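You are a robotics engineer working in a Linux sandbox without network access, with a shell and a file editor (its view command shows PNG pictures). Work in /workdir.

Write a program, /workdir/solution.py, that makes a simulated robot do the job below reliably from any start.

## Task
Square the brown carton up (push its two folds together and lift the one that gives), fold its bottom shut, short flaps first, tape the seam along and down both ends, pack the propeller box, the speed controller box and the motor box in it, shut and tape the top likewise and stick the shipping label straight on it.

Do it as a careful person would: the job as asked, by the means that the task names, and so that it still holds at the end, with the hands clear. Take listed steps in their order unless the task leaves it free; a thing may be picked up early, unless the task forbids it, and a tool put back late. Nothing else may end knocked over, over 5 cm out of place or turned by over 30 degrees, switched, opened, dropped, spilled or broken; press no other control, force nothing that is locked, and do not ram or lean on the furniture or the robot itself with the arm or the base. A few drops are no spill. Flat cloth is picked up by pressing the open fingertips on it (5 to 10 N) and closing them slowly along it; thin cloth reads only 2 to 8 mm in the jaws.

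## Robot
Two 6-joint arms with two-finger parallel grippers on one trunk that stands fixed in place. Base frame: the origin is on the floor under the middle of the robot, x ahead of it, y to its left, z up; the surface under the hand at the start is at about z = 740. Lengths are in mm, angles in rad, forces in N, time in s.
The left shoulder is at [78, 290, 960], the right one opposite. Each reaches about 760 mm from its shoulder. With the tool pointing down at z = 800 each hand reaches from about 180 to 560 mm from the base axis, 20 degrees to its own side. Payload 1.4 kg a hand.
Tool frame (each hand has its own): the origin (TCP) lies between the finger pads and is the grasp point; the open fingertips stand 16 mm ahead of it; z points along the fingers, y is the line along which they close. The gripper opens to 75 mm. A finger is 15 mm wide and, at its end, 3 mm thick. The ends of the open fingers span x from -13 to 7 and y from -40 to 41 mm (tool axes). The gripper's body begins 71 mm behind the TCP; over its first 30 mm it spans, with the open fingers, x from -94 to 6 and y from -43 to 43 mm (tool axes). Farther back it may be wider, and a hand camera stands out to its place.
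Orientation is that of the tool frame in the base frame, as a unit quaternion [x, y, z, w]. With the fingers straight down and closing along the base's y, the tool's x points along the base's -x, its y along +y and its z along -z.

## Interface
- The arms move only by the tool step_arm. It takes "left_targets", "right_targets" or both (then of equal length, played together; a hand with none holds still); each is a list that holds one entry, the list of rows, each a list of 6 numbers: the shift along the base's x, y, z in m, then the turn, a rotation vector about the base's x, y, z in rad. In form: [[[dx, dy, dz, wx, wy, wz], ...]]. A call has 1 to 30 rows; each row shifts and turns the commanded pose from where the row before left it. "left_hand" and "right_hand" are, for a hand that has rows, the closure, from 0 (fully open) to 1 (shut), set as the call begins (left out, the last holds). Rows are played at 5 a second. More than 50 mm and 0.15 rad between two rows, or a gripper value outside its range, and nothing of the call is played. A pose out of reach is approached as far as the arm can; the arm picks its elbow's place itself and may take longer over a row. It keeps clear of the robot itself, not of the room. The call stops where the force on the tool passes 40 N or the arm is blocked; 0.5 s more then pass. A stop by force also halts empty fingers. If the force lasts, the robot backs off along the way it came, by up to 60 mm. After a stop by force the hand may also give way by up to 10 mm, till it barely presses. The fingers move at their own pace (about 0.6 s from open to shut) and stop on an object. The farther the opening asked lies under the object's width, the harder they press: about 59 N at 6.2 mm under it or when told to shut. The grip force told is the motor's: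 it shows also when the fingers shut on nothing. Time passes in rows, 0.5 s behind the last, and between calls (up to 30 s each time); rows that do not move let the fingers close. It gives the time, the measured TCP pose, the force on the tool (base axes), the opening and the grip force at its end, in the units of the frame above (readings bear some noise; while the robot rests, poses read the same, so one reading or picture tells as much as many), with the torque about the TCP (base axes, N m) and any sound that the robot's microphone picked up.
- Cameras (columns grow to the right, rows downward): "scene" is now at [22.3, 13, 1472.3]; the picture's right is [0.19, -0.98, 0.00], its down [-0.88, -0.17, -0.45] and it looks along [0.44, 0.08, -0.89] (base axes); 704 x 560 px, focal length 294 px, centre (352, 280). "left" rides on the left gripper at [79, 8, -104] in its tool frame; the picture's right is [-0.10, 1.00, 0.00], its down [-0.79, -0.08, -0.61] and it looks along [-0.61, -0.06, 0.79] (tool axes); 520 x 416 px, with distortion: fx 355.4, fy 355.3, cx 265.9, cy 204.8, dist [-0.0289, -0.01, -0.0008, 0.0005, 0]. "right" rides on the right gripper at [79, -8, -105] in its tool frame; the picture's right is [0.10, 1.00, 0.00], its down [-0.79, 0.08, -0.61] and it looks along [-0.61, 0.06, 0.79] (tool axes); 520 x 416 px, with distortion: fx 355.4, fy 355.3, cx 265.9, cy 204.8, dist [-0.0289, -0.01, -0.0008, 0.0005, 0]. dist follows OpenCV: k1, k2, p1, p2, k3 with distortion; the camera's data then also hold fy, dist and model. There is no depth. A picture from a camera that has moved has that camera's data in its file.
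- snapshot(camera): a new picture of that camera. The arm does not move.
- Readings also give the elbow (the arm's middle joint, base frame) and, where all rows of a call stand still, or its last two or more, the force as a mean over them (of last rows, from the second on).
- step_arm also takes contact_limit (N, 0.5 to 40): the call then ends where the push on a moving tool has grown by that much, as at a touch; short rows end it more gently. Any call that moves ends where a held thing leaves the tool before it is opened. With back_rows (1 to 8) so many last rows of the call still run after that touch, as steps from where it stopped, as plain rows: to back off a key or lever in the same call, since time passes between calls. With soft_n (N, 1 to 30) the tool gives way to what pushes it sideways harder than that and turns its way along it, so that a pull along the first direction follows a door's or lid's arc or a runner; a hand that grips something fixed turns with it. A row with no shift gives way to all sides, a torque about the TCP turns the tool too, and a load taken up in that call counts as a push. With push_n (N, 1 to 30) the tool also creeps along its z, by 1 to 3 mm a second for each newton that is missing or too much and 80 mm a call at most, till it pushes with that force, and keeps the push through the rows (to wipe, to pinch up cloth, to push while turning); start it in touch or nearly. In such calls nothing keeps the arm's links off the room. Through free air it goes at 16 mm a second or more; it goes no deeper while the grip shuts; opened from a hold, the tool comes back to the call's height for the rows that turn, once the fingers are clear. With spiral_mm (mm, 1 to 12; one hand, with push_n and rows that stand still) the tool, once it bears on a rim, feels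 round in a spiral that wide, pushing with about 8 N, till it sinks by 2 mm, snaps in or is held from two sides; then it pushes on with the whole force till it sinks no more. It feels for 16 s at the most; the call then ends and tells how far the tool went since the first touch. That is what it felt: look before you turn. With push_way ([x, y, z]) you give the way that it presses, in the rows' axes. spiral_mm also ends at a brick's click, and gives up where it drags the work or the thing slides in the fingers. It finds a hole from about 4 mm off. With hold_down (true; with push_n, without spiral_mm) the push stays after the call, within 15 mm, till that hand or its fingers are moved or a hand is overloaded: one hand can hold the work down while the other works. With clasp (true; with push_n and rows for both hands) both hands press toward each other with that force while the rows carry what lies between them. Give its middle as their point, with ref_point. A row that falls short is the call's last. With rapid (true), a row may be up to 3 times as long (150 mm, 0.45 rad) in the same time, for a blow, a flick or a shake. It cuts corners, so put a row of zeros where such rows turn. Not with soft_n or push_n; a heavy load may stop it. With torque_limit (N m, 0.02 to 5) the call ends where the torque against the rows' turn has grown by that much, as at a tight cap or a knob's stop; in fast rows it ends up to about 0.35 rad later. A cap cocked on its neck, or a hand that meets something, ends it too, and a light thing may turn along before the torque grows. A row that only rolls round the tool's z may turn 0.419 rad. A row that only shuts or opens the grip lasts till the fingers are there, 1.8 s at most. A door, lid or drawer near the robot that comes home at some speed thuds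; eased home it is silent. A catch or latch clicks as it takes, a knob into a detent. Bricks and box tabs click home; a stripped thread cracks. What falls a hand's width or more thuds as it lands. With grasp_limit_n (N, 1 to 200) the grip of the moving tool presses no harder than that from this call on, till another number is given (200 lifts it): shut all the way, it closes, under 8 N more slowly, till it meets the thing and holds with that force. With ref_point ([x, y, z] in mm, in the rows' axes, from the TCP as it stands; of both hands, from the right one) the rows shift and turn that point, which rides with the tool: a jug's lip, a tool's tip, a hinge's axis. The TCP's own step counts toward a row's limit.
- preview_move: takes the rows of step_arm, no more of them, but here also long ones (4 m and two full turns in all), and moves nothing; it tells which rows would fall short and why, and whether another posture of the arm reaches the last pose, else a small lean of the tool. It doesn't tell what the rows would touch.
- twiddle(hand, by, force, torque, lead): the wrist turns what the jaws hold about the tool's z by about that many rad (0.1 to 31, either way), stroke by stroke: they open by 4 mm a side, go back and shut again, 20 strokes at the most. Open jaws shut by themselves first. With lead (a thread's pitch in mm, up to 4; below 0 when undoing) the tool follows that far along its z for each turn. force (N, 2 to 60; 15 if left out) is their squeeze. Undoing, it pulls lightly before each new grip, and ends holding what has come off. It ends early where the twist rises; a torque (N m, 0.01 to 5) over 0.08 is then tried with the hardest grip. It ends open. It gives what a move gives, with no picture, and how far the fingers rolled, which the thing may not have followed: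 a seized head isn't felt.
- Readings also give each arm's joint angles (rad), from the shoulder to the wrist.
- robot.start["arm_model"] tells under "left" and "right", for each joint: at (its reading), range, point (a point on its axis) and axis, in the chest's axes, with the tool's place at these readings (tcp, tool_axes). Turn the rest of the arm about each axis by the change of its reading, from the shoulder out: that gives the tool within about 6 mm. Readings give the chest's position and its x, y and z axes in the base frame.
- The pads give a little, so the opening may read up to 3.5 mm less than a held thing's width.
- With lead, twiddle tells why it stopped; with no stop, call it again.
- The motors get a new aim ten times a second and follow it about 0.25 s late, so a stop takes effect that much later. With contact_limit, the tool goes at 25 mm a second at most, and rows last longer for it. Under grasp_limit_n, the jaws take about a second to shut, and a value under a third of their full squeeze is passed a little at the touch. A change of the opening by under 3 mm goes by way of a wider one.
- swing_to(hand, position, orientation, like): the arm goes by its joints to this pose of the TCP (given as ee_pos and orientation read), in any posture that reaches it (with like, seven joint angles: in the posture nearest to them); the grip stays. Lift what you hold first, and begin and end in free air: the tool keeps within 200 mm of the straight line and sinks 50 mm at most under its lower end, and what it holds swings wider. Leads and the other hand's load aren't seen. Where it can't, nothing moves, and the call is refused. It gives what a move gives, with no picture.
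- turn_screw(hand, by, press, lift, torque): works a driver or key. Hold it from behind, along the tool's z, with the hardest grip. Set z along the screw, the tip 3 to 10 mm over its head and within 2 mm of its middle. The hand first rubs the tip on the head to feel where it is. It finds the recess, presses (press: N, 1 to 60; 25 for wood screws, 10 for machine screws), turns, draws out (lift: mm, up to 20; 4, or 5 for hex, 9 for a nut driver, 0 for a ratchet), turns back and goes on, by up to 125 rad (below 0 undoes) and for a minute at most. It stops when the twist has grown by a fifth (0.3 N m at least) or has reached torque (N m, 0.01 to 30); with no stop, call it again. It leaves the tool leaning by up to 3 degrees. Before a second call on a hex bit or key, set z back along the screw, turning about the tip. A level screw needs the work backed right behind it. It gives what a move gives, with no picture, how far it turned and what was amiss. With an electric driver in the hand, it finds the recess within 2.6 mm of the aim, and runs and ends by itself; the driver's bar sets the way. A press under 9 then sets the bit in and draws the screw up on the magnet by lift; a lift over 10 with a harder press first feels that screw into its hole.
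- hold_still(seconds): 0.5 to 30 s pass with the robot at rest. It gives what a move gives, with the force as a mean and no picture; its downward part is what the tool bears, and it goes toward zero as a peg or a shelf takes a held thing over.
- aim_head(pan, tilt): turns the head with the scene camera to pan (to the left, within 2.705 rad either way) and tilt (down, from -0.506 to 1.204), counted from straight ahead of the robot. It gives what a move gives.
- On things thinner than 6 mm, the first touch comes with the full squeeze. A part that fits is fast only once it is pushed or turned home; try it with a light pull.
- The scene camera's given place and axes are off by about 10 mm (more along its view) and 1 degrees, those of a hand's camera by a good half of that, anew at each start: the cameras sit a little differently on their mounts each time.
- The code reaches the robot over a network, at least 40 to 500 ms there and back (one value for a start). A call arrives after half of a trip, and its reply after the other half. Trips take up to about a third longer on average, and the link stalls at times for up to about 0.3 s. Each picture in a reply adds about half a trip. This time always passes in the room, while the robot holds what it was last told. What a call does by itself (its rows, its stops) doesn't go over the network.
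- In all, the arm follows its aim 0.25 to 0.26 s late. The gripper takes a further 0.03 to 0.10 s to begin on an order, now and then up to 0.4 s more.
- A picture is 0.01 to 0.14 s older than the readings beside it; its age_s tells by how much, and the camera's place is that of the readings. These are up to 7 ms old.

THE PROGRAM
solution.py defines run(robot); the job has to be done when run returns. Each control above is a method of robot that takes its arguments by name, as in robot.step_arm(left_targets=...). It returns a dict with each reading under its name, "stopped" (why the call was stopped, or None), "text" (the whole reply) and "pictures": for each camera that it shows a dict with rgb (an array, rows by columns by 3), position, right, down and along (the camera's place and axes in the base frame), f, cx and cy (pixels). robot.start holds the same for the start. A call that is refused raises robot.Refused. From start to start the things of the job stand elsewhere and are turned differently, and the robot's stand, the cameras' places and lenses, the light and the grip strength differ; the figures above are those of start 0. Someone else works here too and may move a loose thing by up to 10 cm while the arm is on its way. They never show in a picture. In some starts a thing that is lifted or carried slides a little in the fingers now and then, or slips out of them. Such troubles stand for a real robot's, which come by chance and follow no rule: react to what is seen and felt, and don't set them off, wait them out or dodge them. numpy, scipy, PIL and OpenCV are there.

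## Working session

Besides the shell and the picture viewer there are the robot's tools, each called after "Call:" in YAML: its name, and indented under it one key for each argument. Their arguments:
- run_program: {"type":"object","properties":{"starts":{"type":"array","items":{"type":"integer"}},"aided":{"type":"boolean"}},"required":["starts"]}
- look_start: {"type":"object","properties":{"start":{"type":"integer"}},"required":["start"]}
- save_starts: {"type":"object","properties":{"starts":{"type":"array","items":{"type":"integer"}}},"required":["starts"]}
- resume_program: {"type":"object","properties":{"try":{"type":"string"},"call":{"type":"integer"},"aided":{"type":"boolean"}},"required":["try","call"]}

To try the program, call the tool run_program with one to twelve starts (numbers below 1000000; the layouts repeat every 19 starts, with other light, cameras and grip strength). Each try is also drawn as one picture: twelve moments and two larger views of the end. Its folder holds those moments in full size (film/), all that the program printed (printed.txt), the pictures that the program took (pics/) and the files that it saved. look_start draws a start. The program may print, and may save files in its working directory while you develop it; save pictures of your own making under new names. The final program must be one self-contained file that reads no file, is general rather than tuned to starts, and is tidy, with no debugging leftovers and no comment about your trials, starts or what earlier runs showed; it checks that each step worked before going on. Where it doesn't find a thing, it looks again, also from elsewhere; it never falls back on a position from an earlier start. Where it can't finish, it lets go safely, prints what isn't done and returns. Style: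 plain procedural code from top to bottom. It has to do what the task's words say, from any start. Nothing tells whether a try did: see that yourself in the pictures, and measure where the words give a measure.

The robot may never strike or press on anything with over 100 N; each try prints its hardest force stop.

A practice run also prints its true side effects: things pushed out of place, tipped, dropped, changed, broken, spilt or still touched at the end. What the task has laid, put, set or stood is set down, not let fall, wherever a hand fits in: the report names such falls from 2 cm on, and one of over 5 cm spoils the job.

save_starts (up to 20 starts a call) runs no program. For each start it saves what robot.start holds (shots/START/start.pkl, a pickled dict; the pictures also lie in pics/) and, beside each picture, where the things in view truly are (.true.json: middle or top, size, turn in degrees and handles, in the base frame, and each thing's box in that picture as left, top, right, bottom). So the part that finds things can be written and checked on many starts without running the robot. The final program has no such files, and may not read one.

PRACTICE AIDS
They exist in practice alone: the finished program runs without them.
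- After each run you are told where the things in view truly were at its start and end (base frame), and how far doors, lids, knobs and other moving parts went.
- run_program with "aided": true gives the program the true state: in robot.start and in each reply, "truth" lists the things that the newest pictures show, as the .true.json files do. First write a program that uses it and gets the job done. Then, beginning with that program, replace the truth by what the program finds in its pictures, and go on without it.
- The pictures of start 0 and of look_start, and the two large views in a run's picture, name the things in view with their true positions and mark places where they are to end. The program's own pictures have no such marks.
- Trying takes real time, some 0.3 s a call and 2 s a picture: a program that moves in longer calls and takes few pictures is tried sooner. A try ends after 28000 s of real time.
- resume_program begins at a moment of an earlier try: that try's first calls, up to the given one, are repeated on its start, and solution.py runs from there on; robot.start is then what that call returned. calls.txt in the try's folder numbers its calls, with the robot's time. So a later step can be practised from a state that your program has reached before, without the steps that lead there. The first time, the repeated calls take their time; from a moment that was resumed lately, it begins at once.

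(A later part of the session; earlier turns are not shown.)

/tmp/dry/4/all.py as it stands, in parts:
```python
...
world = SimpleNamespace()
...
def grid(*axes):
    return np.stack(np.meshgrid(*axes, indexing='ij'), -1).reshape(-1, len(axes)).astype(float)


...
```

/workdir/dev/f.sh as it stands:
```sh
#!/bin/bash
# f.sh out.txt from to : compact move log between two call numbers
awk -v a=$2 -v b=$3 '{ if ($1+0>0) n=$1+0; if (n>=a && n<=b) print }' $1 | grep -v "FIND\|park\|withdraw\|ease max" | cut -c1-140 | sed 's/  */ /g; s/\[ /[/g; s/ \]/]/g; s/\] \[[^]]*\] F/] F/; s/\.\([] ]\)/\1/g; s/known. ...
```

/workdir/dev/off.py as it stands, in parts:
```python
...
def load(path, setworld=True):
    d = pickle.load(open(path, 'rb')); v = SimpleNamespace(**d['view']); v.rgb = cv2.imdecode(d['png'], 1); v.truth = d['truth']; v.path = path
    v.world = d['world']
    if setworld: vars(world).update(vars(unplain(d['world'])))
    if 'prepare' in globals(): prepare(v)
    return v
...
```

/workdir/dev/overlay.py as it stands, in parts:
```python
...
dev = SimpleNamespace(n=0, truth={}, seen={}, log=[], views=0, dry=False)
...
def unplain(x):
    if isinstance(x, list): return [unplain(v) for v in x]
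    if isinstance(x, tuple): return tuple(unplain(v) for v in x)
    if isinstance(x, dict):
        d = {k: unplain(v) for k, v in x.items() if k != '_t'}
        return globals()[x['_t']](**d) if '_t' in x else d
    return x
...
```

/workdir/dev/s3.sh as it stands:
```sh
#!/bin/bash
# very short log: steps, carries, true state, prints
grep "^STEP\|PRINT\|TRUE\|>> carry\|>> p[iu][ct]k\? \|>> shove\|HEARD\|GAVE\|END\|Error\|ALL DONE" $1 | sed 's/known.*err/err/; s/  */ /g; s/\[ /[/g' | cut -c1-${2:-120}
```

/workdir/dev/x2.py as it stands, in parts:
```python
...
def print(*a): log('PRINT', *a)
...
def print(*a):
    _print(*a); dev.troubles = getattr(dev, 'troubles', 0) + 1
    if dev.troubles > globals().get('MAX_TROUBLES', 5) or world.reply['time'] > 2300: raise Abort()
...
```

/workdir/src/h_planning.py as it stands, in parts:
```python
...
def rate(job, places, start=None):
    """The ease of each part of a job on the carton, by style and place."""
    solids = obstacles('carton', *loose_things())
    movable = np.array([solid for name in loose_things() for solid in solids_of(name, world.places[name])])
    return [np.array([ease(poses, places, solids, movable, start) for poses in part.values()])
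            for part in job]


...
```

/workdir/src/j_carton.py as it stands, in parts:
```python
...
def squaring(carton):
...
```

```bash
cd /workdir; cat src/i_handling.py
```

```text
# ------------------------------------------------------------------ picking and putting

def gun_grasp(pitch, roll):
    """The open fingers astride the handle, as near to the roll as their backs allow."""
    return Goal(np.array([-38 if roll else -54, -16.5, GUN_HEIGHT + 2]), tool(0, pitch, 0, roll), jaws=48.0)


def box_grasp(name, yaw, pitch, ahead=0, depth=18):
    """The open fingers astride a box, with the camera toward yaw and the tips so far ahead."""
    width, height = BOXES[name][1:]
    return Goal(Rz(yaw) @ [ahead, 0, TABLE + height - depth], tool(yaw, pitch, 0, 180), TIP,
                min(width + 20, 75.0), squeeze=BOX_SQUEEZE)


def holding(name, grasp):
    """A grasp, in the thing's own frame, shut on that thing."""
    tcp = grasp.p - grasp.R @ grasp.point
    if name in BOXES:
        spheres = body_of(solids_of(name, ZERO))
        width, mass, middle = BOXES[name][1], BOX_MASS, spheres[:, :3].mean(0)
    else:
        spheres = GUN_SPHERES + [0, 0, GUN_HEIGHT, 0]
        width, mass, middle = GUN_HANDLE, GUN_MASS, GUN_MIDDLE + GUN_HEIGHT * UP
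    spheres = np.c_[(spheres[:, :3] - tcp) @ grasp.R, spheres[:, 3]]
    return grasp._replace(jaws=0.0, cargo=Cargo(name, width, mass, (middle - tcp) @ grasp.R, spheres))


def box_yaws(name):
    return range(0, 360, 90 if BOXES[name][0] == BOXES[name][1] else 180)


def grasp_ease(name, hand, grasp, places):
    """The ease of taking a thing from each of some places, or of putting it there."""
    lifted = shifted(holding(name, grasp), 60 * UP, jaws=grasp.jaws)
    poses = [{hand: goal} for goal in (grasp, backed(grasp, 75), lifted)]
    return ease(poses, places, obstacles(name), slack=4)


def holds(hand, cargo):
    return abs(opening(hand) + 1.5 - cargo.width) < 4.5


def check_hold(hand):
    cargo = world.arms[hand].goal.cargo
    if not holds(hand, cargo):
        raise Trouble('the %s is not in the hand' % cargo.name)


def pick(name, hand, grasp):
    place = world.places[name]
    travel(rest=3, **{hand: backed(placed(grasp, place), 75)})
    seen = find(take(hand), name, place, least=0.55)
    if seen is not None and has_moved(seen, place, 90):
        world.places[name] = seen
        raise Trouble('the %s has moved' % name)
    if seen is not None and name in BOXES:
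        place = place + wrap(seen - place, np.array([1000, 1000, 90]))
    goal = placed(grasp, place)
    move(rest=2, **{hand: goal})
    settle(hand)
    if norm(measured(hand).p - goal.p) > 6:
        raise Trouble('the fingers do not get round the ' + name)
    grip(hand, 0.0, grasp.squeeze)
    held = placed(holding(name, grasp), place)
    if not holds(hand, held.cargo):
        grip(hand, grasp.jaws)
        raise Trouble('the fingers have missed the ' + name)
    world.arms[hand].taken = grasp, world.places.pop(name)
    move(**{hand: [held, shifted(held, 60 * UP)]})
    check_hold(hand)


def let_go(hand, goal, jaws):
    """Lower the cargo the last bit to a goal, until it rests, and open the fingers."""
    move(rest=2, **{hand: shifted(goal, 8 * UP)})
    settle(hand, within=3)
    check_hold(hand)
    move(step=4, **{hand: shifted(goal, force=-UP)})
    move(rest=2, **{hand: goal._replace(cargo=NOTHING)})
    grip(hand, jaws, goal.squeeze)


def put(name, hand, grasp, place):
    goal = placed(holding(name, grasp), place)
    travel(**{hand: shifted(goal, 60 * UP)})
    let_go(hand, goal, grasp.jaws)
    world.places[name] = place
    move(step=15, **{hand: backed(world.arms[hand].goal, 75)})


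def spots_for(name):
    """The free places on the table that a thing could be put in."""
    if name in BOXES:
        spots = grid(range(220, 600, 25), range(-300, 300, 25), range(-180, 180, 20))
    else:
        spots = grid(range(300, 600, 25), range(-720, -400, 25), range(-30, 91, 10))
    points = at_place(body_of(solids_of(name, ZERO))[:, :3], spots[:, None])
    spheres = np.insert(points, 3, 0, axis=-1)
    low, high = points.min(1), points.max(1)
    free = (low[:, 0] > world.front) & (high[:, 1] < 310) & (low[:, 1] > min(world.homes['tape gun'][1] - 290, -750))
    return spots[free][gaps(spheres[free], obstacles(name)).min(-1) > 25]


def relocate(name, spots, worth):
    """Move a thing to one of some spots: one that is easy and worth much, and near if possible."""
    seek(name)
    place, best = world.places[name], (0,)
    if name in BOXES:
        grasps = [box_grasp(name, yaw, pitch, ahead) for ahead in (0, 20 - BOXES[name][0] / 2)
                  for yaw in box_yaws(name) for pitch in (0, -15, 15, -30, 30)]
    else:
        grasps = [gun_grasp(pitch, roll) for pitch in (0, 15, 30, 45) for roll in (0, 180)]
    good = np.flatnonzero(worth > 0)
    good = good[np.argsort(norm(spots[good] - place, axis=1) / 2000 - worth[good])[:400]]
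    spots, worth = spots[good], worth[good] * (1 - norm(spots[good] - place, axis=1) / 3000)
    for hand in HANDS:
        for grasp in grasps:
            first = grasp_ease(name, hand, grasp, place[None])[0]
            if first > 0.2 and len(spots):
                score = min(first, 1.2) * np.minimum(grasp_ease(name, hand, grasp, spots) - 0.2, 0.9) * worth
                if score.max() > best[0]:
                    best = score.max(), hand, grasp, spots[score.argmax()]
    if not best[0]:
        return False
    hand, grasp, spot = best[1:]
    pick(name, hand, grasp)
    put(name, hand, grasp, spot)
    return True


def out_of(room, name, spots):
    """For each spot, 1 if a thing there is well out of some room, down to 0 if it is in the way."""
    low = room[room[:, 2] - room[:, 3] < TABLE + 90]
    distances = np.array([gaps(low, solids_of(name, spot)).min(initial=200) for spot in spots])
    return np.clip((distances - 18) / 25, 0, 1)


def put_aside(name, room):
    """Move a thing out of some room; the gun goes where it can be taken up for taping."""
    spots = spots_for(name)
    worth = out_of(room, name, spots) * (0.3 + 0.7 * out_of(world.room, name, spots))
    if name not in BOXES:
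        worth *= np.clip(grasp_ease(name, 'right', TAPING_GRASP, spots) - 0.6, 0, 0.6)
    return relocate(name, spots, worth)


def apart(room, name):
    return gaps(room, solids_of(name, world.places[name])).min()


def make_room(room):
    """Put aside a thing that lies in some room, or one that hems it in; tell whether one was moved."""
    blocking = [name for name in loose_things() if apart(room, name) < 12]
    if any(put_aside(name, room) for name in blocking):
        return True
    for name in blocking:
        if apart(room, name) < 0:
            around = body_of(solids_of(name, world.places[name])) + [0, 0, 0, 60]
            if any(put_aside(other, np.vstack([room, around])) for other in loose_things()
                   if other != name and apart(around, other) < 12):
                return True
            raise Trouble('the %s is in the way' % name)
    return False


def withdraw():
    """Let go of the work, draw the hands back, and put what they hold where it was taken from."""
    for hand in HANDS:
        adopt(hand)
        goal = world.arms[hand].goal
        if goal.cargo.mass and not holds(hand, goal.cargo):
            world.places[goal.cargo.name] = np.r_[goal.p[:2], 0]
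            goal = goal._replace(cargo=NOTHING)
        if not goal.cargo.name:
            move(rest=4, **{hand: goal._replace(jaws=min(opening(hand) + 12, 75.0))})
        goal = world.arms[hand].goal
        ways = [backed(goal, back, up) for back, up in ((50, 20), (25, 50), (0, 50), (20, 0), (0, 0))]
        move(**{hand: next(way for way in ways if solve(hand, way)[1] > 0 or way is ways[-1])})
    park()
    for hand in HANDS:
        renew_aim(hand)
    for hand, arm in world.arms.items():
        if arm.goal.cargo.mass:
            put(arm.goal.cargo.name, hand, *arm.taken)
            park()
```

```bash
cd /workdir; sed -n 712,742p runs/050_start16/out.txt | cut -c1-150; grep -h "leant" runs/05*/out.txt runs/049*/out.txt | sort | uniq -c; for n in 0 1 8 16; do grep "<< arrange \[('left'" runs/050_start$n/out.txt | tr '\n' ' '; echo; done
```

```text
 419  >> pick speed controller box right
 421 1039 pick r [309.  84. 823.] e [-1.7 -3.7 -3.8] [-0.4  0.2  0.3] F [-0.3 -0.4  0.7] w70
 422    FIND right speed controller box [342.   72.  -19.4] q 0.55 err [-17.   -2.   -0.4]
 423 1043 pick r [327.  77. 752.] e [-1.  -3.1 -2.2] [-0.5  0.   0.4] F [-0.1 -0.2  0.2] w70
 424 1044 settle r [327.  77. 752.] e [-0.5 -2.2 -1.5] [-0.2  0.1  0. ] F [-0.4 -0.1  0.6] w70
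 425 1045 settle r [327.  77. 752.] e [-0.1  0.1 -0.9] [-0.2  0.1  0.1] F [-0.   0.1  0.2] w70
 426 1049 pick r [327.  77. 752.] e [-0.7  1.1 -0.5] [ 0.   0.1 -0. ] F [ 0.3  0.  -0.2] w49
 427 1052 pick r [327.  77. 812.] e [1.  1.9 4.4] [ 0.6 -0.2 -0.2] F [-0.1  0.1 -0.4] w49
 428 1057 approach r [ 351. -209.  941.] e [-0.5 -2.1 -1.1] [-0.3 -0.   0.2] F [-0.3  0.4  0.6] w49
 430 1061 work r [ 333. -207.  801.] e [-1.5 -3.5 -1.6] [-0.5  0.1 -0.1] F [-0.2  0.9  1.4] w49
      !! the right forearm leant on something, up to 8 N
 431 1064 let_go r [ 327. -206.  769.] e [15.6  8.2  8.1] [ 2.4 -3.7  0. ] F [-1.9 -0.2 -1.4] w49
      !! the right forearm leant on something, up to 12 N
 432 1065 settle r [ 327. -206.  769.] e [14.3 10.3  6.8] [ 2.4 -3.6  0.4] F [-1.4 -1.6 -2.9] w49
      !! the right forearm leant on something, up to 13 N
 433 1066 settle r [ 327. -206.  769.] e [13.7  9.5  6.5] [ 2.3 -3.5  0.3] F [-1.5 -1.4 -2.5] w49
      !! the right forearm leant on something, up to 13 N
 434 1067 settle r [ 327. -206.  769.] e [13.7  9.3  6.4] [ 2.4 -3.4  0.2] F [-1.6 -1.  -1.9] w49
      !! the right forearm leant on something, up to 15 N
 435 1069 settle r [ 327. -206.  769.] e [13.4  9.3  6.4] [ 2.3 -3.4  0.3] F [-1.5 -1.4 -2.5] w49
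      !! the right forearm leant on something, up to 16 N
 436 1070 let_go r [ 327. -206.  761.] e [17.  11.8 11.1] [ 3.  -4.3  0.3] F [-1.6 -1.6 -4.9] w49
      !! the right forearm leant on something, up to 16 N
 437 1071 let_go r [ 327. -206.  761.] e [17.  11.8 11.1] [ 3.  -4.3  0.3] F [-1.6 -1.6 -3.9] w49
      !! the right forearm leant on something, up to 15 N
 438 1074 let_go r [ 327. -206.  761.] e [18.2 11.6 10.5] [ 2.9 -4.6  0.3] F [-1.8 -1.5 -3.8] w58
      !! the right forearm leant on something, up to 15 N
 439 1077 work r [ 351. -209.  941.] e [-16.9 -10.3  -7. ] [-3.3  5.   0.3] F [2.3 1.  1.4] w58
 440 1082 park r [ 294. -435. 1000.] e [-0.4 -1.1 -1.4] [0.1 0.2 0.4] F [0.1 0.7 1. ] w58
 441    FIND scene motor box [550.6 176.1 -72.5] q 0.81 err [-17.4  -5.9   2.5]
 441    FIND scene tape gun [ 493.2 -587.2   31.6] q 0.68 err [-17.8  -1.2   0.6]
      1       !! the left forearm leant on something, up to 9 N
      4       !! the right forearm leant on something, up to 10 N
      1       !! the right forearm leant on something, up to 11 N
      2       !! the right forearm leant on something, up to 12 N
      3       !! the right forearm leant on something, up to 13 N
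      4       !! the right forearm leant on something, up to 15 N
      3       !! the right forearm leant on something, up to 16 N
      1       !! the right forearm leant on something, up to 17 N
      1       !! the right forearm leant on something, up to 20 N
      2       !! the right forearm leant on something, up to 6 N
      2       !! the right forearm leant on something, up to 7 N
      3       !! the right forearm leant on something, up to 8 N
      << arrange [('left', 74, 90), ('left', 62, 90), None]       << arrange [('left', 62, 90), None] 
      << arrange [('left', 74, 90), ('left', 74, 90), None]       << arrange [('left', 74, 90), None]       << arrange [('left', 74, 90), ('left', 74, 90), None]       << arrange [('left', 74, 90), None]       << arrange [('left', (0, 60, -90), 1, (150, 25)), None] 
      << arrange [('left', 74, 90), ('left', 74, 90), None]       << arrange [('left', 74, 90), None]       << arrange [('left', 74, 90), ('left', 62, 90), None]       << arrange [('left', 62, 90), None]       << arrange [('left', 74, 90), None]       << arrange [('left', (0, 60, -90), 1, (150, 25)), None] 
      << arrange [('left', 74, 90), ('left', 74, 90), None]       << arrange [('left', 74, 90), None]       << arrange [('left', 74, 90), ('left', 62, 90), None]       << arrange [('left', 62, 90), None]       << arrange [('left', 62, 90), None]       << arrange [('left', 62, 90), None]       << arrange [('left', 62, 90), None]       << arrange [('left', 62, 90), None] 
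```

```bash
cd /workdir; dev/s3.sh runs/050_start7/out.txt 150; cat dev/emap.py; cat dev/dall.sh
```

```text
STEP 0 find the things cpu 0
STEP 1 make room cpu 14
 69 >> pick propeller box left
 76 >> put propeller box left [245. 100. -80.]
 84 >> pick motor box left
 89 >> put motor box left [445. 150. 60.]
 98 >> pick tape gun right
 104 >> put tape gun right [475. -645. 20.]
 TRUE T0 [364.9 -300. 0. ] wall 2 flaps [0 0 0 0 0 0 0 0] err [-8.6 -1.6 -0.1]
STEP 2 square the carton up cpu 49
 114 >> carry squaring
 TRUE T0 [366.9 -286.6 -3.8] wall 2 flaps [0 0 0 0 0 0 0 0] err [-8.8 -1.4 -0.1]
 128 >> carry squaring
 TRUE T0 [369.5 -279.3 -5.7] wall 2 flaps [0 0 0 0 1 0 0 0] err [-9.1 -1.5 -0. ]
 143 >> carry squaring
 TRUE T0 [372.5 -278. -4.2] wall 2 flaps [0 0 0 0 1 0 0 0] err [-9.3 -1.3 0.1]
 156 >> carry squaring
 TRUE T0 [373.6 -277.1 -3.8] wall 2 flaps [0 0 0 0 1 0 0 -1] err [-9.5 -1.3 0.2]
PRINT square the carton up: there is no place for the carton
 TRUE T0 [373.6 -277.1 -3.8] wall 2 flaps [0 0 0 0 1 0 0 -1] err [-9.7 -1.2 0.3]
 177 >> carry squaring
 TRUE T0 [374.8 -274.5 -3.2] wall 2 flaps [0 0 0 0 2 0 0 -1] err [-9.9 -1.2 0.2]
 190 >> carry squaring
 TRUE T0 [375.6 -279.7 -2.5] wall 2 flaps [0 0 0 0 2 0 0 -1] err [-10.1 -1.2 0.4]
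 203 >> carry squaring
 TRUE T0 [375.5 -277.7 -2.5] wall 2 flaps [0 0 0 0 2 0 0 -2] err [-10.3 -1.1 0.5]
 216 >> carry squaring
 TRUE T0 [375.4 -277.7 -2.5] wall 2 flaps [0 0 0 0 2 0 0 -2] err [-10.2 -1.2 0.5]
PRINT square the carton up: there is no place for the carton
 TRUE T0 [375.4 -277.7 -2.5] wall 2 flaps [0 0 0 0 3 0 0 -2] err [-10.3 -1.1 0.5]
 238 >> carry squaring
 TRUE T0 [376.2 -275.7 -1.9] wall 2 flaps [0 0 0 0 3 0 0 -2] err [-10.5 -0.9 0.3]
 252 >> carry squaring
 TRUE T0 [375.7 -284.4 -5.1] wall 2 flaps [0 0 0 0 3 0 0 -2] err [-10.4 -0.8 0.5]
 266 >> carry squaring
 TRUE T0 [375.5 -279.8 -3.8] wall 2 flaps [0 0 0 0 3 0 0 -2] err [-10.3 -1.3 0.5]
 280 >> carry squaring
 TRUE T0 [375.5 -279. -3.5] wall 2 flaps [0 0 0 0 3 0 0 -2] err [-10.3 -1.4 0.4]
PRINT square the carton up: there is no place for the carton
 TRUE T0 [375.5 -279. -3.5] wall 2 flaps [0 0 0 0 3 0 0 -2] err [-10.3 -1.4 0.4]
 300 >> carry squaring
 TRUE T0 [375.3 -279. -2.9] wall 2 flaps [0 0 0 0 3 0 0 -2] err [-10.1 -1.3 0.2]
 313 >> carry squaring
 TRUE T0 [375.5 -278. -2.8] wall 2 flaps [0 0 0 0 3 0 0 -3] err [-10.4 -1. 0.4]
 326 >> carry squaring
 TRUE T0 [375.5 -275.5 -3. ] wall 2 flaps [0 0 0 0 3 0 0 -3] err [-10.7 -1.2 0.4]
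 338 >> carry squaring
 TRUE T0 [375.3 -274.9 -2.9] wall 2 flaps [0 0 0 0 3 0 0 -3] err [-10.6 -1.1 0.4]
PRINT square the carton up: there is no place for the carton
 TRUE T0 [375.3 -274.9 -2.9] wall 2 flaps [0 0 0 0 3 0 0 -3] err [-10.6 -1.1 0.4]
 357 >> carry squaring
 TRUE T0 [375. -279.9 -2.6] wall 2 flaps [0 0 0 0 3 0 0 -3] err [-10.5 -1. 0.4]
 370 >> carry squaring
 TRUE T0 [375.2 -279.7 -2.4] wall 2 flaps [0 0 0 0 3 0 0 -3] err [-10.8 -1.2 0.4]
 381 >> carry squaring
 TRUE T0 [375.6 -276. -2.1] wall 2 flaps [0 0 0 0 3 0 0 -3] err [-10.8 -1.4 0.3]
 392 >> carry squaring
 TRUE T0 [377.7 -275.6 -2.4] wall 2 flaps [0 0 0 0 3 0 0 -3] err [-10.3 -1.1 0.4]
PRINT square the carton up: there is no place for the carton
GAVE UP square the carton up
END time 1178 calls 413 cpu 460
"""ease maps; exec after off.py"""
world.places={}; world.carton=None; world.maybe=[]; world.packed=[]; world.stowage=None
world.arms={h:SimpleNamespace(errors=np.zeros(24)) for h in HANDS}
def show(job,title,xs=(360,400,440,480),ys=range(30,-361,-30),yaws=(-20,0,20,30,40,50),solids=None):
    P=grid(xs,ys,yaws); so=obstacles() if solids is None else solids
    e=np.min([np.max([ease(p,P,so) for p in part.values()],0) for part in job],0).reshape(len(xs),len(ys),len(yaws))
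    print(title,' y:',ys[0],'..',ys[-1]); print('     '+''.join(('yaw%d'%w).ljust(len(ys)+2) for w in yaws))
    for i in range(len(xs))[::-1]: print(xs[i],' '+'  '.join(''.join('.' if v<0 else '%d'%min(9,v*5) for v in e[i,:,k]) for k in range(len(yaws))))
def C(turns,wall=90,flaps=np.zeros(8)): return Carton(ZERO,turns,wall,np.array(flaps,float))
def why(poses,place,solids=None):
    place=np.array(place,float); so=obstacles() if solids is None else solids
    for k,pose in enumerate(poses):
        o=[]; A=[]; B=[]
        for h in HANDS:
            if h in pose:
                g=placed(pose[h],place); q,m=solve(h,g); aims=q+outer_torques(chain(h,q),g)/STIFFNESS; S=arm_spheres(h,q,g.jaws,g.cargo); Sa=arm_spheres(h,aims,g.jaws); A.append(S); B.append(Sa)
                mm=np.minimum(q-LOWEST,HIGHEST-q); ma=np.minimum(aims-LOWEST,HIGHEST-aims); gs=gaps(S[:-3],so)
                o.append('%s m%.2f J%d %.2f aimJ%d %.2f gap %.0f(#%d) aimfix %.0f self %.0f'%(h[0],m,mm.argmin()+1,mm.min(),ma.argmin()+1,ma.min(),gs.min(),gs.argmin(),gaps(Sa[:-3],FIXTURES).min(),sphere_gap(Sa[:-20],Sa[-6:])-10))
        if len(A)==2: o.append('arms %.0f %.0f'%(sphere_gap(*A),sphere_gap(*B)))
        print(k,' | '.join(o))
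#!/bin/bash
# dall.sh seed layouts...
export OMP_NUM_THREADS=1 OPENBLAS_NUM_THREADS=1; seed=$1; shift; printf '%s\n' "$@" | xargs -P2 -I{} python3 /workdir/dev/dry3.py {} $seed 2>&1 | cut -c1-230
```

View /workdir/runs/050_start6/film.png

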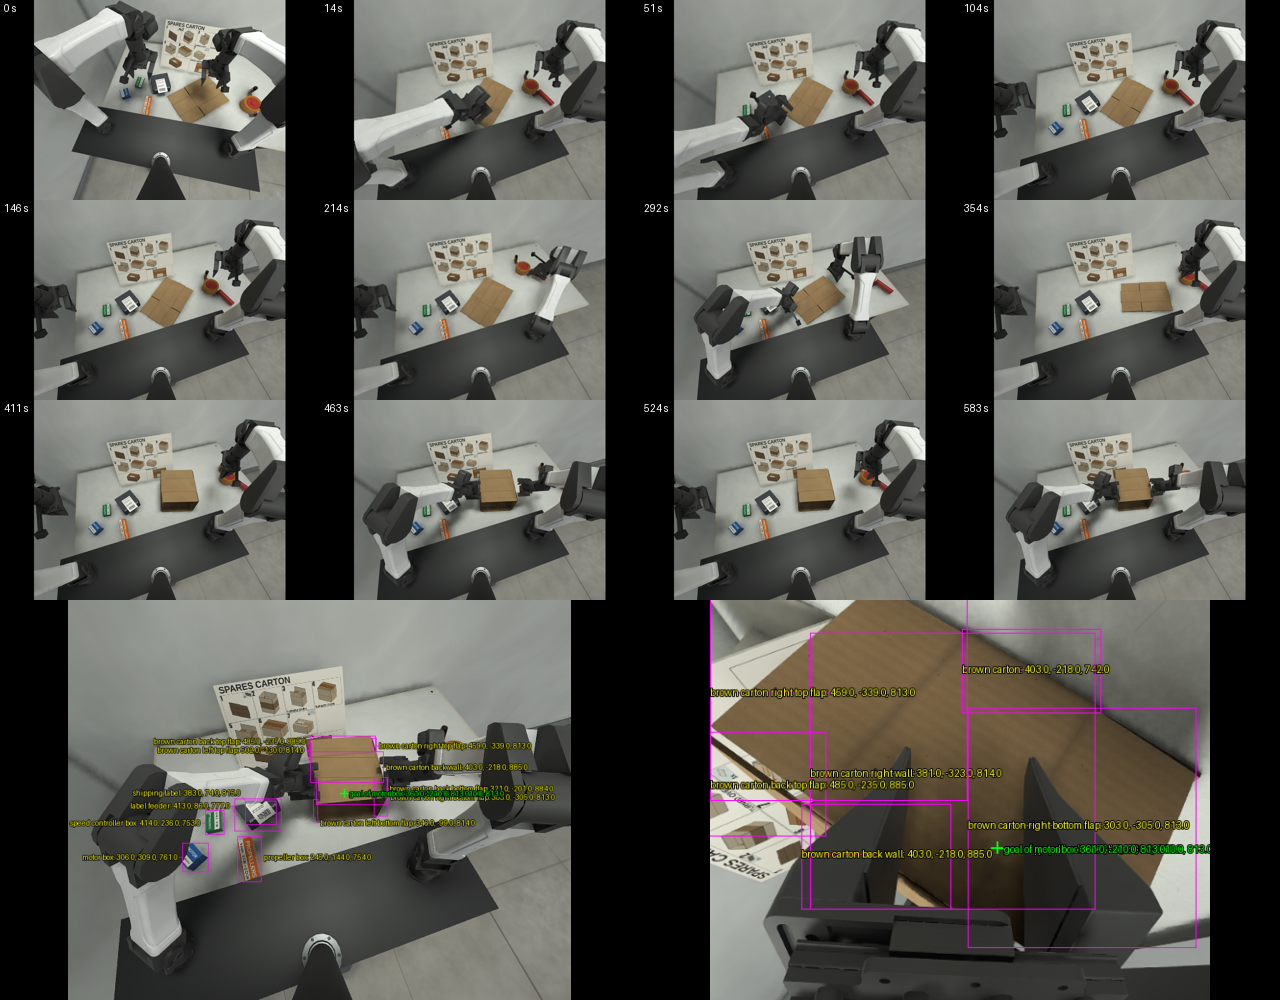

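```bash
cd /workdir; dev/f.sh runs/050_start7/out.txt 112 156; sed -n '/STEP 2/,+12p' runs/050_start7/out.txt | cut -c1-150
```

```text
 113 SEEN T0 [356.4 -301.6 -0.1] wall 2 flaps [1 0 0 0 0 0 0 0] q 0.6698710090954125
 TRUE T0 [364.9 -300 0] wall 2 flaps [0 0 0 0 0 0 0 0] err [-8.6 -1.6 -0.1]
CHECKPOINT step 2 call 114
STEP 2 square the carton up cpu 49
 114 >> arrange squaring
 114 >> carry squaring
115  approach r [356 -492 780] e [-0.4 -1.1 -4.5] F [-0.1 0.3 2] w0
115  approach l [357 -112 782] e [-0.4 2.1 -5.8] F [-0.4 0.3 1.8] w0
117  work l [357 -114 748] e [-0.1 1.2 -1.7] F [-0.2 0 0.5] w0
117  work r [356 -490 746] e [-2 -2 -2] F [0.1 0.7 1.4] w0
118  settle r [356 -490 746] e [-2.2 2.7 -0.8] F [0.1 -0.3 0.3] w0
119  settle r [356 -490 746] e [2.2 0.3 -0.1] F [-0.2 -0.4 -0.5] w0
120  work l [357 -114 742] e [-1.1 2.6 -1.3] F [-0 -0.2 -0.8] w0
120  work r [356 -490 740] e [4.4 -0.6 -0.9] F [-0.5 -0.3 -0.9] w0
121  work l [357 -124 742] e [-0.4 8 -1.4] F [-0.1 -2.2 -1.2] w0
121  work r [356 -480 740] e [3.5 -1.6 -0.1] F [-0.4 1 -1] w0
122  work l [357 -124 742] e [-0.1 6.6 -0.9] F [-0.1 -4 -1.2] w0
122  work r [356 -480 740] e [2.8 7.7 -0.2] F [-0.7 1.3 -1.6] w0
123  work l [373 -111 742] e [-8.4 -2.6 0.1] F [0.7 -2.4 -1.1] w0
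123  work r [348 -466 740] e [6.9 -2.2 0.2] F [-0.4 3.4 -0.4] w0
124  catch_up l [382 -109 742] e [-11.6 -3 -0.9] F [1.4 -2.4 -1.1] w0
124  catch_up r [341 -463 740] e [9.3 -2.4 0.1] F [-0.5 3.1 -0.7] w0
125  work l [374 -101 748] e [-2.8 -0.1 -2.9] F [-0.1 0.4 1] w0
125  work r [347 -476 746] e [1.8 0 0] F [-0.2 -0.5 -0.7] w0
126  work l [374 -99 782] e [-4.4 0.5 -4.2] F [0.3 0.3 1.1] w0
126  work r [347 -478 780] e [0.9 -0.1 -0] F [-0.1 -0.4 -0.6] w0
 128 SEEN T0 [358.1 -288 -3.8] wall 2 flaps [2 -1 1 0 0 0 1 0] q 0.6723302795916508
 TRUE T0 [366.9 -286.6 -3.8] wall 2 flaps [0 0 0 0 0 0 0 0] err [-8.8 -1.4 -0.1]
 128 >> carry squaring
129  approach r [345 -478 780] e [-1.8 -0 -3.7] F [-0.1 0 1.5] w0
129  approach l [371 -99 782] e [1 -1.8 -2.3] F [-0.2 0.5 0.9] w0
131  work l [371 -100 748] e [-0.1 2.6 -2.7] F [-0.5 0 0.9] w0
131  work r [345 -476 746] e [-2.4 -1.2 -3.3] F [0 0.5 1.9] w0
132  settle l [371 -100 748] e [-2.4 1.2 -1.6] F [0.5 0.1 0.3] w0
132  settle r [345 -476 746] e [-2.4 3 -1.5] F [0.1 -0.3 0.9] w0
133  settle l [371 -100 748] e [1.2 -3.6 2.9] F [0.3 0.1 -0.8] w0
133  settle r [345 -476 746] e [0.4 -0.5 -0.9] F [-0.1 0 0.4] w0
134  settle l [371 -100 748] e [-0.4 -2.4 -0.6] F [0.1 0.4 0.3] w0
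135  work l [371 -100 742] e [-0 -0.7 -0.7] F [-0.1 0.1 -0.7] w0
135  work r [345 -476 740] e [3.4 -1.8 0.4] F [-0.4 0.1 -1.2] w0
136  work l [370 -110 742] e [-0.8 1.8 -1.3] F [-0 -1.6 -1] w0
136  work r [346 -466 740] e [2.3 0.4 -0.2] F [-0 0.9 -0.9] w0
137  work l [370 -110 742] e [0.7 -0.1 -0.3] F [-0.3 -3.4 -1.1] w0
137  work r [346 -466 740] e [1.4 0 0.7] F [0 3 -1.3] w0
138  work l [380 -105 742] e [-6 -4.1 -1] F [0.5 -2.4 -0.8] w0
138  work r [343 -459 740] e [4.8 -3.1 0.6] F [0.1 3.6 -0.7] w0
139  catch_up l [386 -101 742] e [-7.3 -2.8 -1.3] F [0.3 -2.3 -0.7] w0
139  catch_up r [339 -454 740] e [6.1 -3.8 0.4] F [0.2 3.7 -0.6] w0
140  work l [381 -95 748] e [-2.9 -1.2 -0.8] F [0.3 0.3 0.2] w0
140  work r [342 -468 746] e [2.5 -2.3 3.3] F [0 -0.1 -2.1] w0
141  work l [381 -93 782] e [-3.3 0.3 -1.2] F [0.2 0.2 0.3] w0
141  work r [342 -470 780] e [-0.3 -1.8 2.4] F [0.3 0.3 -1.2] w0
 143 SEEN T0 [360.4 -280.9 -5.8] wall 2 flaps [2 -1 1 0 1 1 1 0] q 0.6731760523533454
 TRUE T0 [369.5 -279.3 -5.7] wall 2 flaps [0 0 0 0 1 0 0 0] err [-9.1 -1.5 -0]
 143 >> carry squaring
144  approach r [341 -470 780] e [-2.7 -0.3 -2.4] F [-0 0.4 1.4] w0
144  approach l [379 -92 782] e [4.1 -1.3 -0.8] F [-0.5 -0.2 0.4] w0
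146  work l [379 -94 748] e [0.5 2.9 -2.4] F [-0.4 -0.1 0.7] w0
146  work r [342 -468 746] e [-2.1 -1.5 -1.8] F [0.2 0.5 1.2] w0
147  settle l [379 -94 748] e [-0.6 0.1 0.2] F [0.4 -0.4 -0.4] w0
147  settle r [342 -468 746] e [-1.6 3 -1.2] F [0.1 -0.3 0.8] w0
148  settle r [342 -468 746] e [1 -0.5 -0.1] F [-0 0 0] w0
149  work l [379 -94 742] e [-1.1 -0 -1.2] F [0.2 -0.1 -0.8] w0
149  work r [342 -468 740] e [2.2 -0.9 -0.7] F [-0.2 -0.2 -1] w0
150  work l [378 -104 742] e [-3.5 0.5 -0.6] F [0.4 -0.8 -0.9] w0
150  work r [343 -458 740] e [2.4 -1.5 -0.6] F [-0.3 0.8 -1.2] w0
151  work l [378 -104 742] e [-3.7 -1.2 -0.2] F [0.3 -2.6 -1] w0
151  work r [343 -458 740] e [2.3 -0.4 -0.1] F [-0.3 2.5 -1.7] w0
152  work l [375 -100 742] e [-1.8 -2.8 0.4] F [0.3 -2.6 -1] w0
152  work r [351 -455 740] e [1.7 -1.3 -0.3] F [0.1 3.4 -0.3] w0
153  work l [375 -90 748] e [-1 -1.9 -0.8] F [0.4 0.2 0.2] w0
153  work r [350 -465 746] e [1.6 -1.1 0.5] F [-0.1 -0.4 -1.1] w0
154  work l [376 -88 782] e [-2.8 -1 -0] F [0.9 -0 -0.3] w0
154  work r [350 -467 780] e [0.9 -0 1.2] F [-0.4 -0.6 -1.6] w0
 156 SEEN T0 [363.2 -279.3 -4] wall 2 flaps [3 -1 1 1 1 1 1 0] q 0.6762050162172568
 TRUE T0 [372.5 -278 -4.2] wall 2 flaps [0 0 0 0 1 0 0 0] err [-9.3 -1.3 0.1]
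 156 >> carry squaring
STEP 2 square the carton up cpu 49
 114  >> arrange squaring
      ease max -0.32 at [ 356.4 -301.6   -0.1], n>0.7: 0 of 1
      ease max 0.14 at [ 335. -295.   -8.], n>0.7: 0 of 500
      ease max 1.15 at [ 335. -295.   -8.], n>0.7: 6 of 7
 114  >> carry squaring
      ease max 0.14 at [ 335. -295.   -8.], n>0.7: 0 of 500
      ease max 1.15 at [ 335. -295.   -8.], n>0.7: 6 of 7
      ease max 1.25 at [ 345.7 -318.3  -10.1], n>0.7: 174 of 500
      ease max 1.15 at [ 345.7 -308.3    1.9], n>0.7: 163 of 366
 115  258 approach r [ 356. -492.  780.] e [-0.4 -1.1 -4.5] [-0.3  0.3  0.1] F [-0.1  0.3  2. ] w0
 115  258 approach l [ 357. -112.  782.] e [-0.4  2.1 -5.8] [0.3 0.2 0.2] F [-0.4  0.3  1.8] w0
 117  260 work l [ 357. -114.  748.] e [-0.1  1.2 -1.7] [ 0.2  0.1 -0. ] F [-0.2  0.   0.5] w0
```

View /workdir/runs/050_start7/film.png

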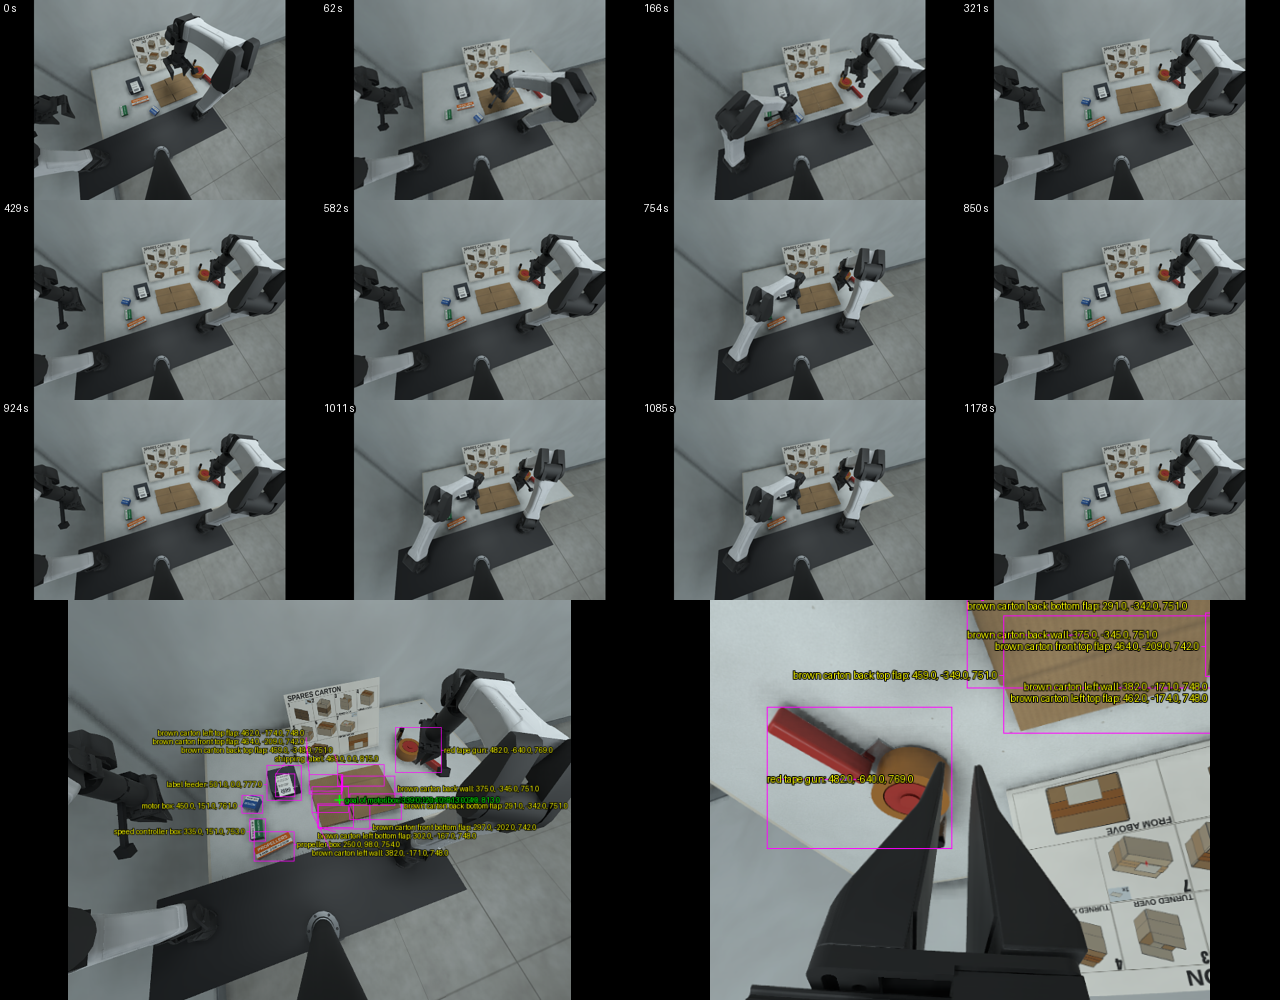

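```bash
cd /workdir; ls runs/050_start7/ckpt runs/050_start6/ckpt runs/050_start16/ckpt runs/050_start0/ckpt; cat > dev/ck.py <<'EOF'
"""exec after off.py and emap.py: load a checkpoint"""
def ck(run,k):
    p=sorted(glob.glob('/workdir/runs/%s/ckpt/%02d_*.pkl'%(run,k)))[0]; d=pickle.load(open(p,'rb')); vars(world).update(vars(unplain(d['world']))); dev.truth=d['truth']; return p
def parts(job,title,xs,ys,yaws,start=None):
    P=grid(xs,ys,yaws); R=[r.max(0).reshape(len(xs),len(ys),len(yaws)) for r in rate(job,P,start)]
    for n,e in enumerate(R+[np.min(R,0)]):
        print(title,'part',n if n<len(R) else 'ALL',' y:',ys[0],'..',ys[-1],'yaws',list(yaws))
        for i in range(len(xs))[::-1]: print(xs[i],' '+'  '.join(''.join('.' if v<0 else '%d'%min(9,v*5) for v in e[i,:,k]) for k in range(len(yaws))))
import builtins; print=builtins.print
EOF
cat > /tmp/t.py <<'EOF'
exec(open('/workdir/dev/off.py').read()); exec(open('/workdir/dev/emap.py').read()); exec(open('/workdir/dev/ck.py').read())
ck('050_start7',2); print(world.places, world.front)
parts(squaring(world.carton),'sq',(305,320,335,350,365,380),range(-215,-376,-20),(-26,-20,-14,-8,-2,4,10))
EOF
python3 /tmp/t.py
```

```text
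runs/050_start0/ckpt:
01_0069_149.3.pkl
02_0086_216.8.pkl
03_0125_331.4.pkl
04_0151_415.8.pkl
05_0164_459.8.pkl
06_0189_537.7.pkl

runs/050_start16/ckpt:
01_0070_122.7.pkl
02_0087_190.9.pkl
03_0166_391.3.pkl
04_0192_466.3.pkl
05_0204_504.9.pkl
06_0229_574.6.pkl
07_0317_775.2.pkl
08_0357_892.6.pkl
09_0484_1173.8.pkl
10_0496_1210.8.pkl

runs/050_start6/ckpt:
01_0069_117.8.pkl
02_0089_183.2.pkl
03_0179_413.3.pkl

runs/050_start7/ckpt:
01_0068_111.2.pkl
02_0114_239.0.pkl
{'leaflet': array([ 596.8, -304.5,   -1. ]), 'label feeder': array([493.4,  -4.1,   0. ]), 'speed controller box': array([329.3, 146.5, 174.8]), 'propeller box': array([245., 100., -80.]), 'motor box': array([445., 150.,  60.]), 'tape gun': array([ 475., -645.,   20.])} 190
sq part 0  y: -215 .. -375 yaws [-26, -20, -14, -8, -2, 4, 10]
380  ........0  .........  .........  .......02  ......036  433334666  444444466
365  ........0  .........  ........0  .......15  200001466  333333566  433344445
350  ........0  .........  .......02  .....0036  433334556  332223366  222244566
335  ........0  ........2  .......24  200002466  322224555  444444445  444444444
320  ........2  ........3  .....0146  444444456  222223466  333344566  000000000
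305  ........3  ......025  111114466  333335555  444444446  444444444  .........
sq part 1  y: -215 .. -375 yaws [-26, -20, -14, -8, -2, 4, 10]
380  456666666  666666666  666666666  666666664  66666563.  6655440..  65442....
365  336666666  666666666  666666666  666666665  66666664.  6666441..  65443....
350  235666666  466666666  666666666  666666666  666666650  6666653..  654441...
335  225666666  256666666  666666666  666666666  666666651  6666664..  655652...
320  224666666  246666666  466666666  666666666  666666661  66666640.  666663...
305  014666666  246666666  466666655  666666553  666656432  66666331.  6545340..
sq part 2  y: -215 .. -375 yaws [-26, -20, -14, -8, -2, 4, 10]
380  ..0002698  ...034684  ...005794  ....02695  ....02686  ....00478  .....0268
365  ..0012699  ...036898  ...005796  ...002696  ....02687  ....00479  ....01269
350  ..0045799  ...036999  ...005798  ...004798  ....02689  ....00479  000004589
335  ..0147777  ...036889  ..0005799  ...005799  ....02689  ..0012479  111114666
320  ..0144445  .00035558  ..0046689  ...005799  ....02689  100015777  222222222
305  ..0122223  .00222235  ..0033366  ...005666  000033677  112223333  000000000
sq part 3  y: -215 .. -375 yaws [-26, -20, -14, -8, -2, 4, 10]
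380  223466666  225666666  445666666  666666666  666666666  666666666  666666666
365  235666666  345666666  566666666  666666666  666666666  666666666  666666666
350  245666666  556666666  666666666  666666666  666666666  666666666  666666666
335  456666666  666666666  666666666  666666666  666666666  666666666  666666666
320  666666666  666666666  666666666  666666666  666666666  666666666  666666666
305  666666666  666666666  666666666  666666666  666666666  666666666  666666666
sq part 4  y: -215 .. -375 yaws [-26, -20, -14, -8, -2, 4, 10]
380  666666666  666666665  666666530  6666631..  66642....  6520.....  41.......
365  666666666  666666664  66666642.  6666520..  66631....  652......  30.......
350  666666666  666666652  66666630.  666641...  66630....  641......  30.......
335  666666665  666666631  6666641..  666630...  6652.....  640......  2........
320  666666663  66666641.  6666630..  66652....  6641.....  630......  2........
305  666666641  66666620.  666641...  66640....  663......  62.......  2........
sq part 5  y: -215 .. -375 yaws [-26, -20, -14, -8, -2, 4, 10]
380  156999998  059999999  .38999999  .16999999  .04999999  ..2799999  ...499999
365  269999999  059999999  .38999999  .16999999  .05999999  ..2799999  ...499999
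350  389999999  059999999  038999999  .37999999  .05999999  ..2799999  001599999
335  389999999  059999999  259999999  .38999999  .05999999  ..2799999  024788888
320  389999999  379999999  279999999  .38999999  .05999999  034888888  124444444
305  577777777  666666666  266666666  .36666666  226777777  044444444  000000000
sq part ALL  y: -215 .. -375 yaws [-26, -20, -14, -8, -2, 4, 10]
380  ........0  .........  .........  .........  .........  .........  .........
365  ........0  .........  .........  .........  ....0....  .........  .........
350  ........0  .........  .......0.  .....0...  ....0....  .........  00.......
335  ........0  ........1  .........  ...000...  .........  ..0......  0........
320  ........2  .........  .....00..  ...00....  .........  000......  0........
305  ........1  ......00.  ..0011...  ...00....  000......  01.......  .........
```

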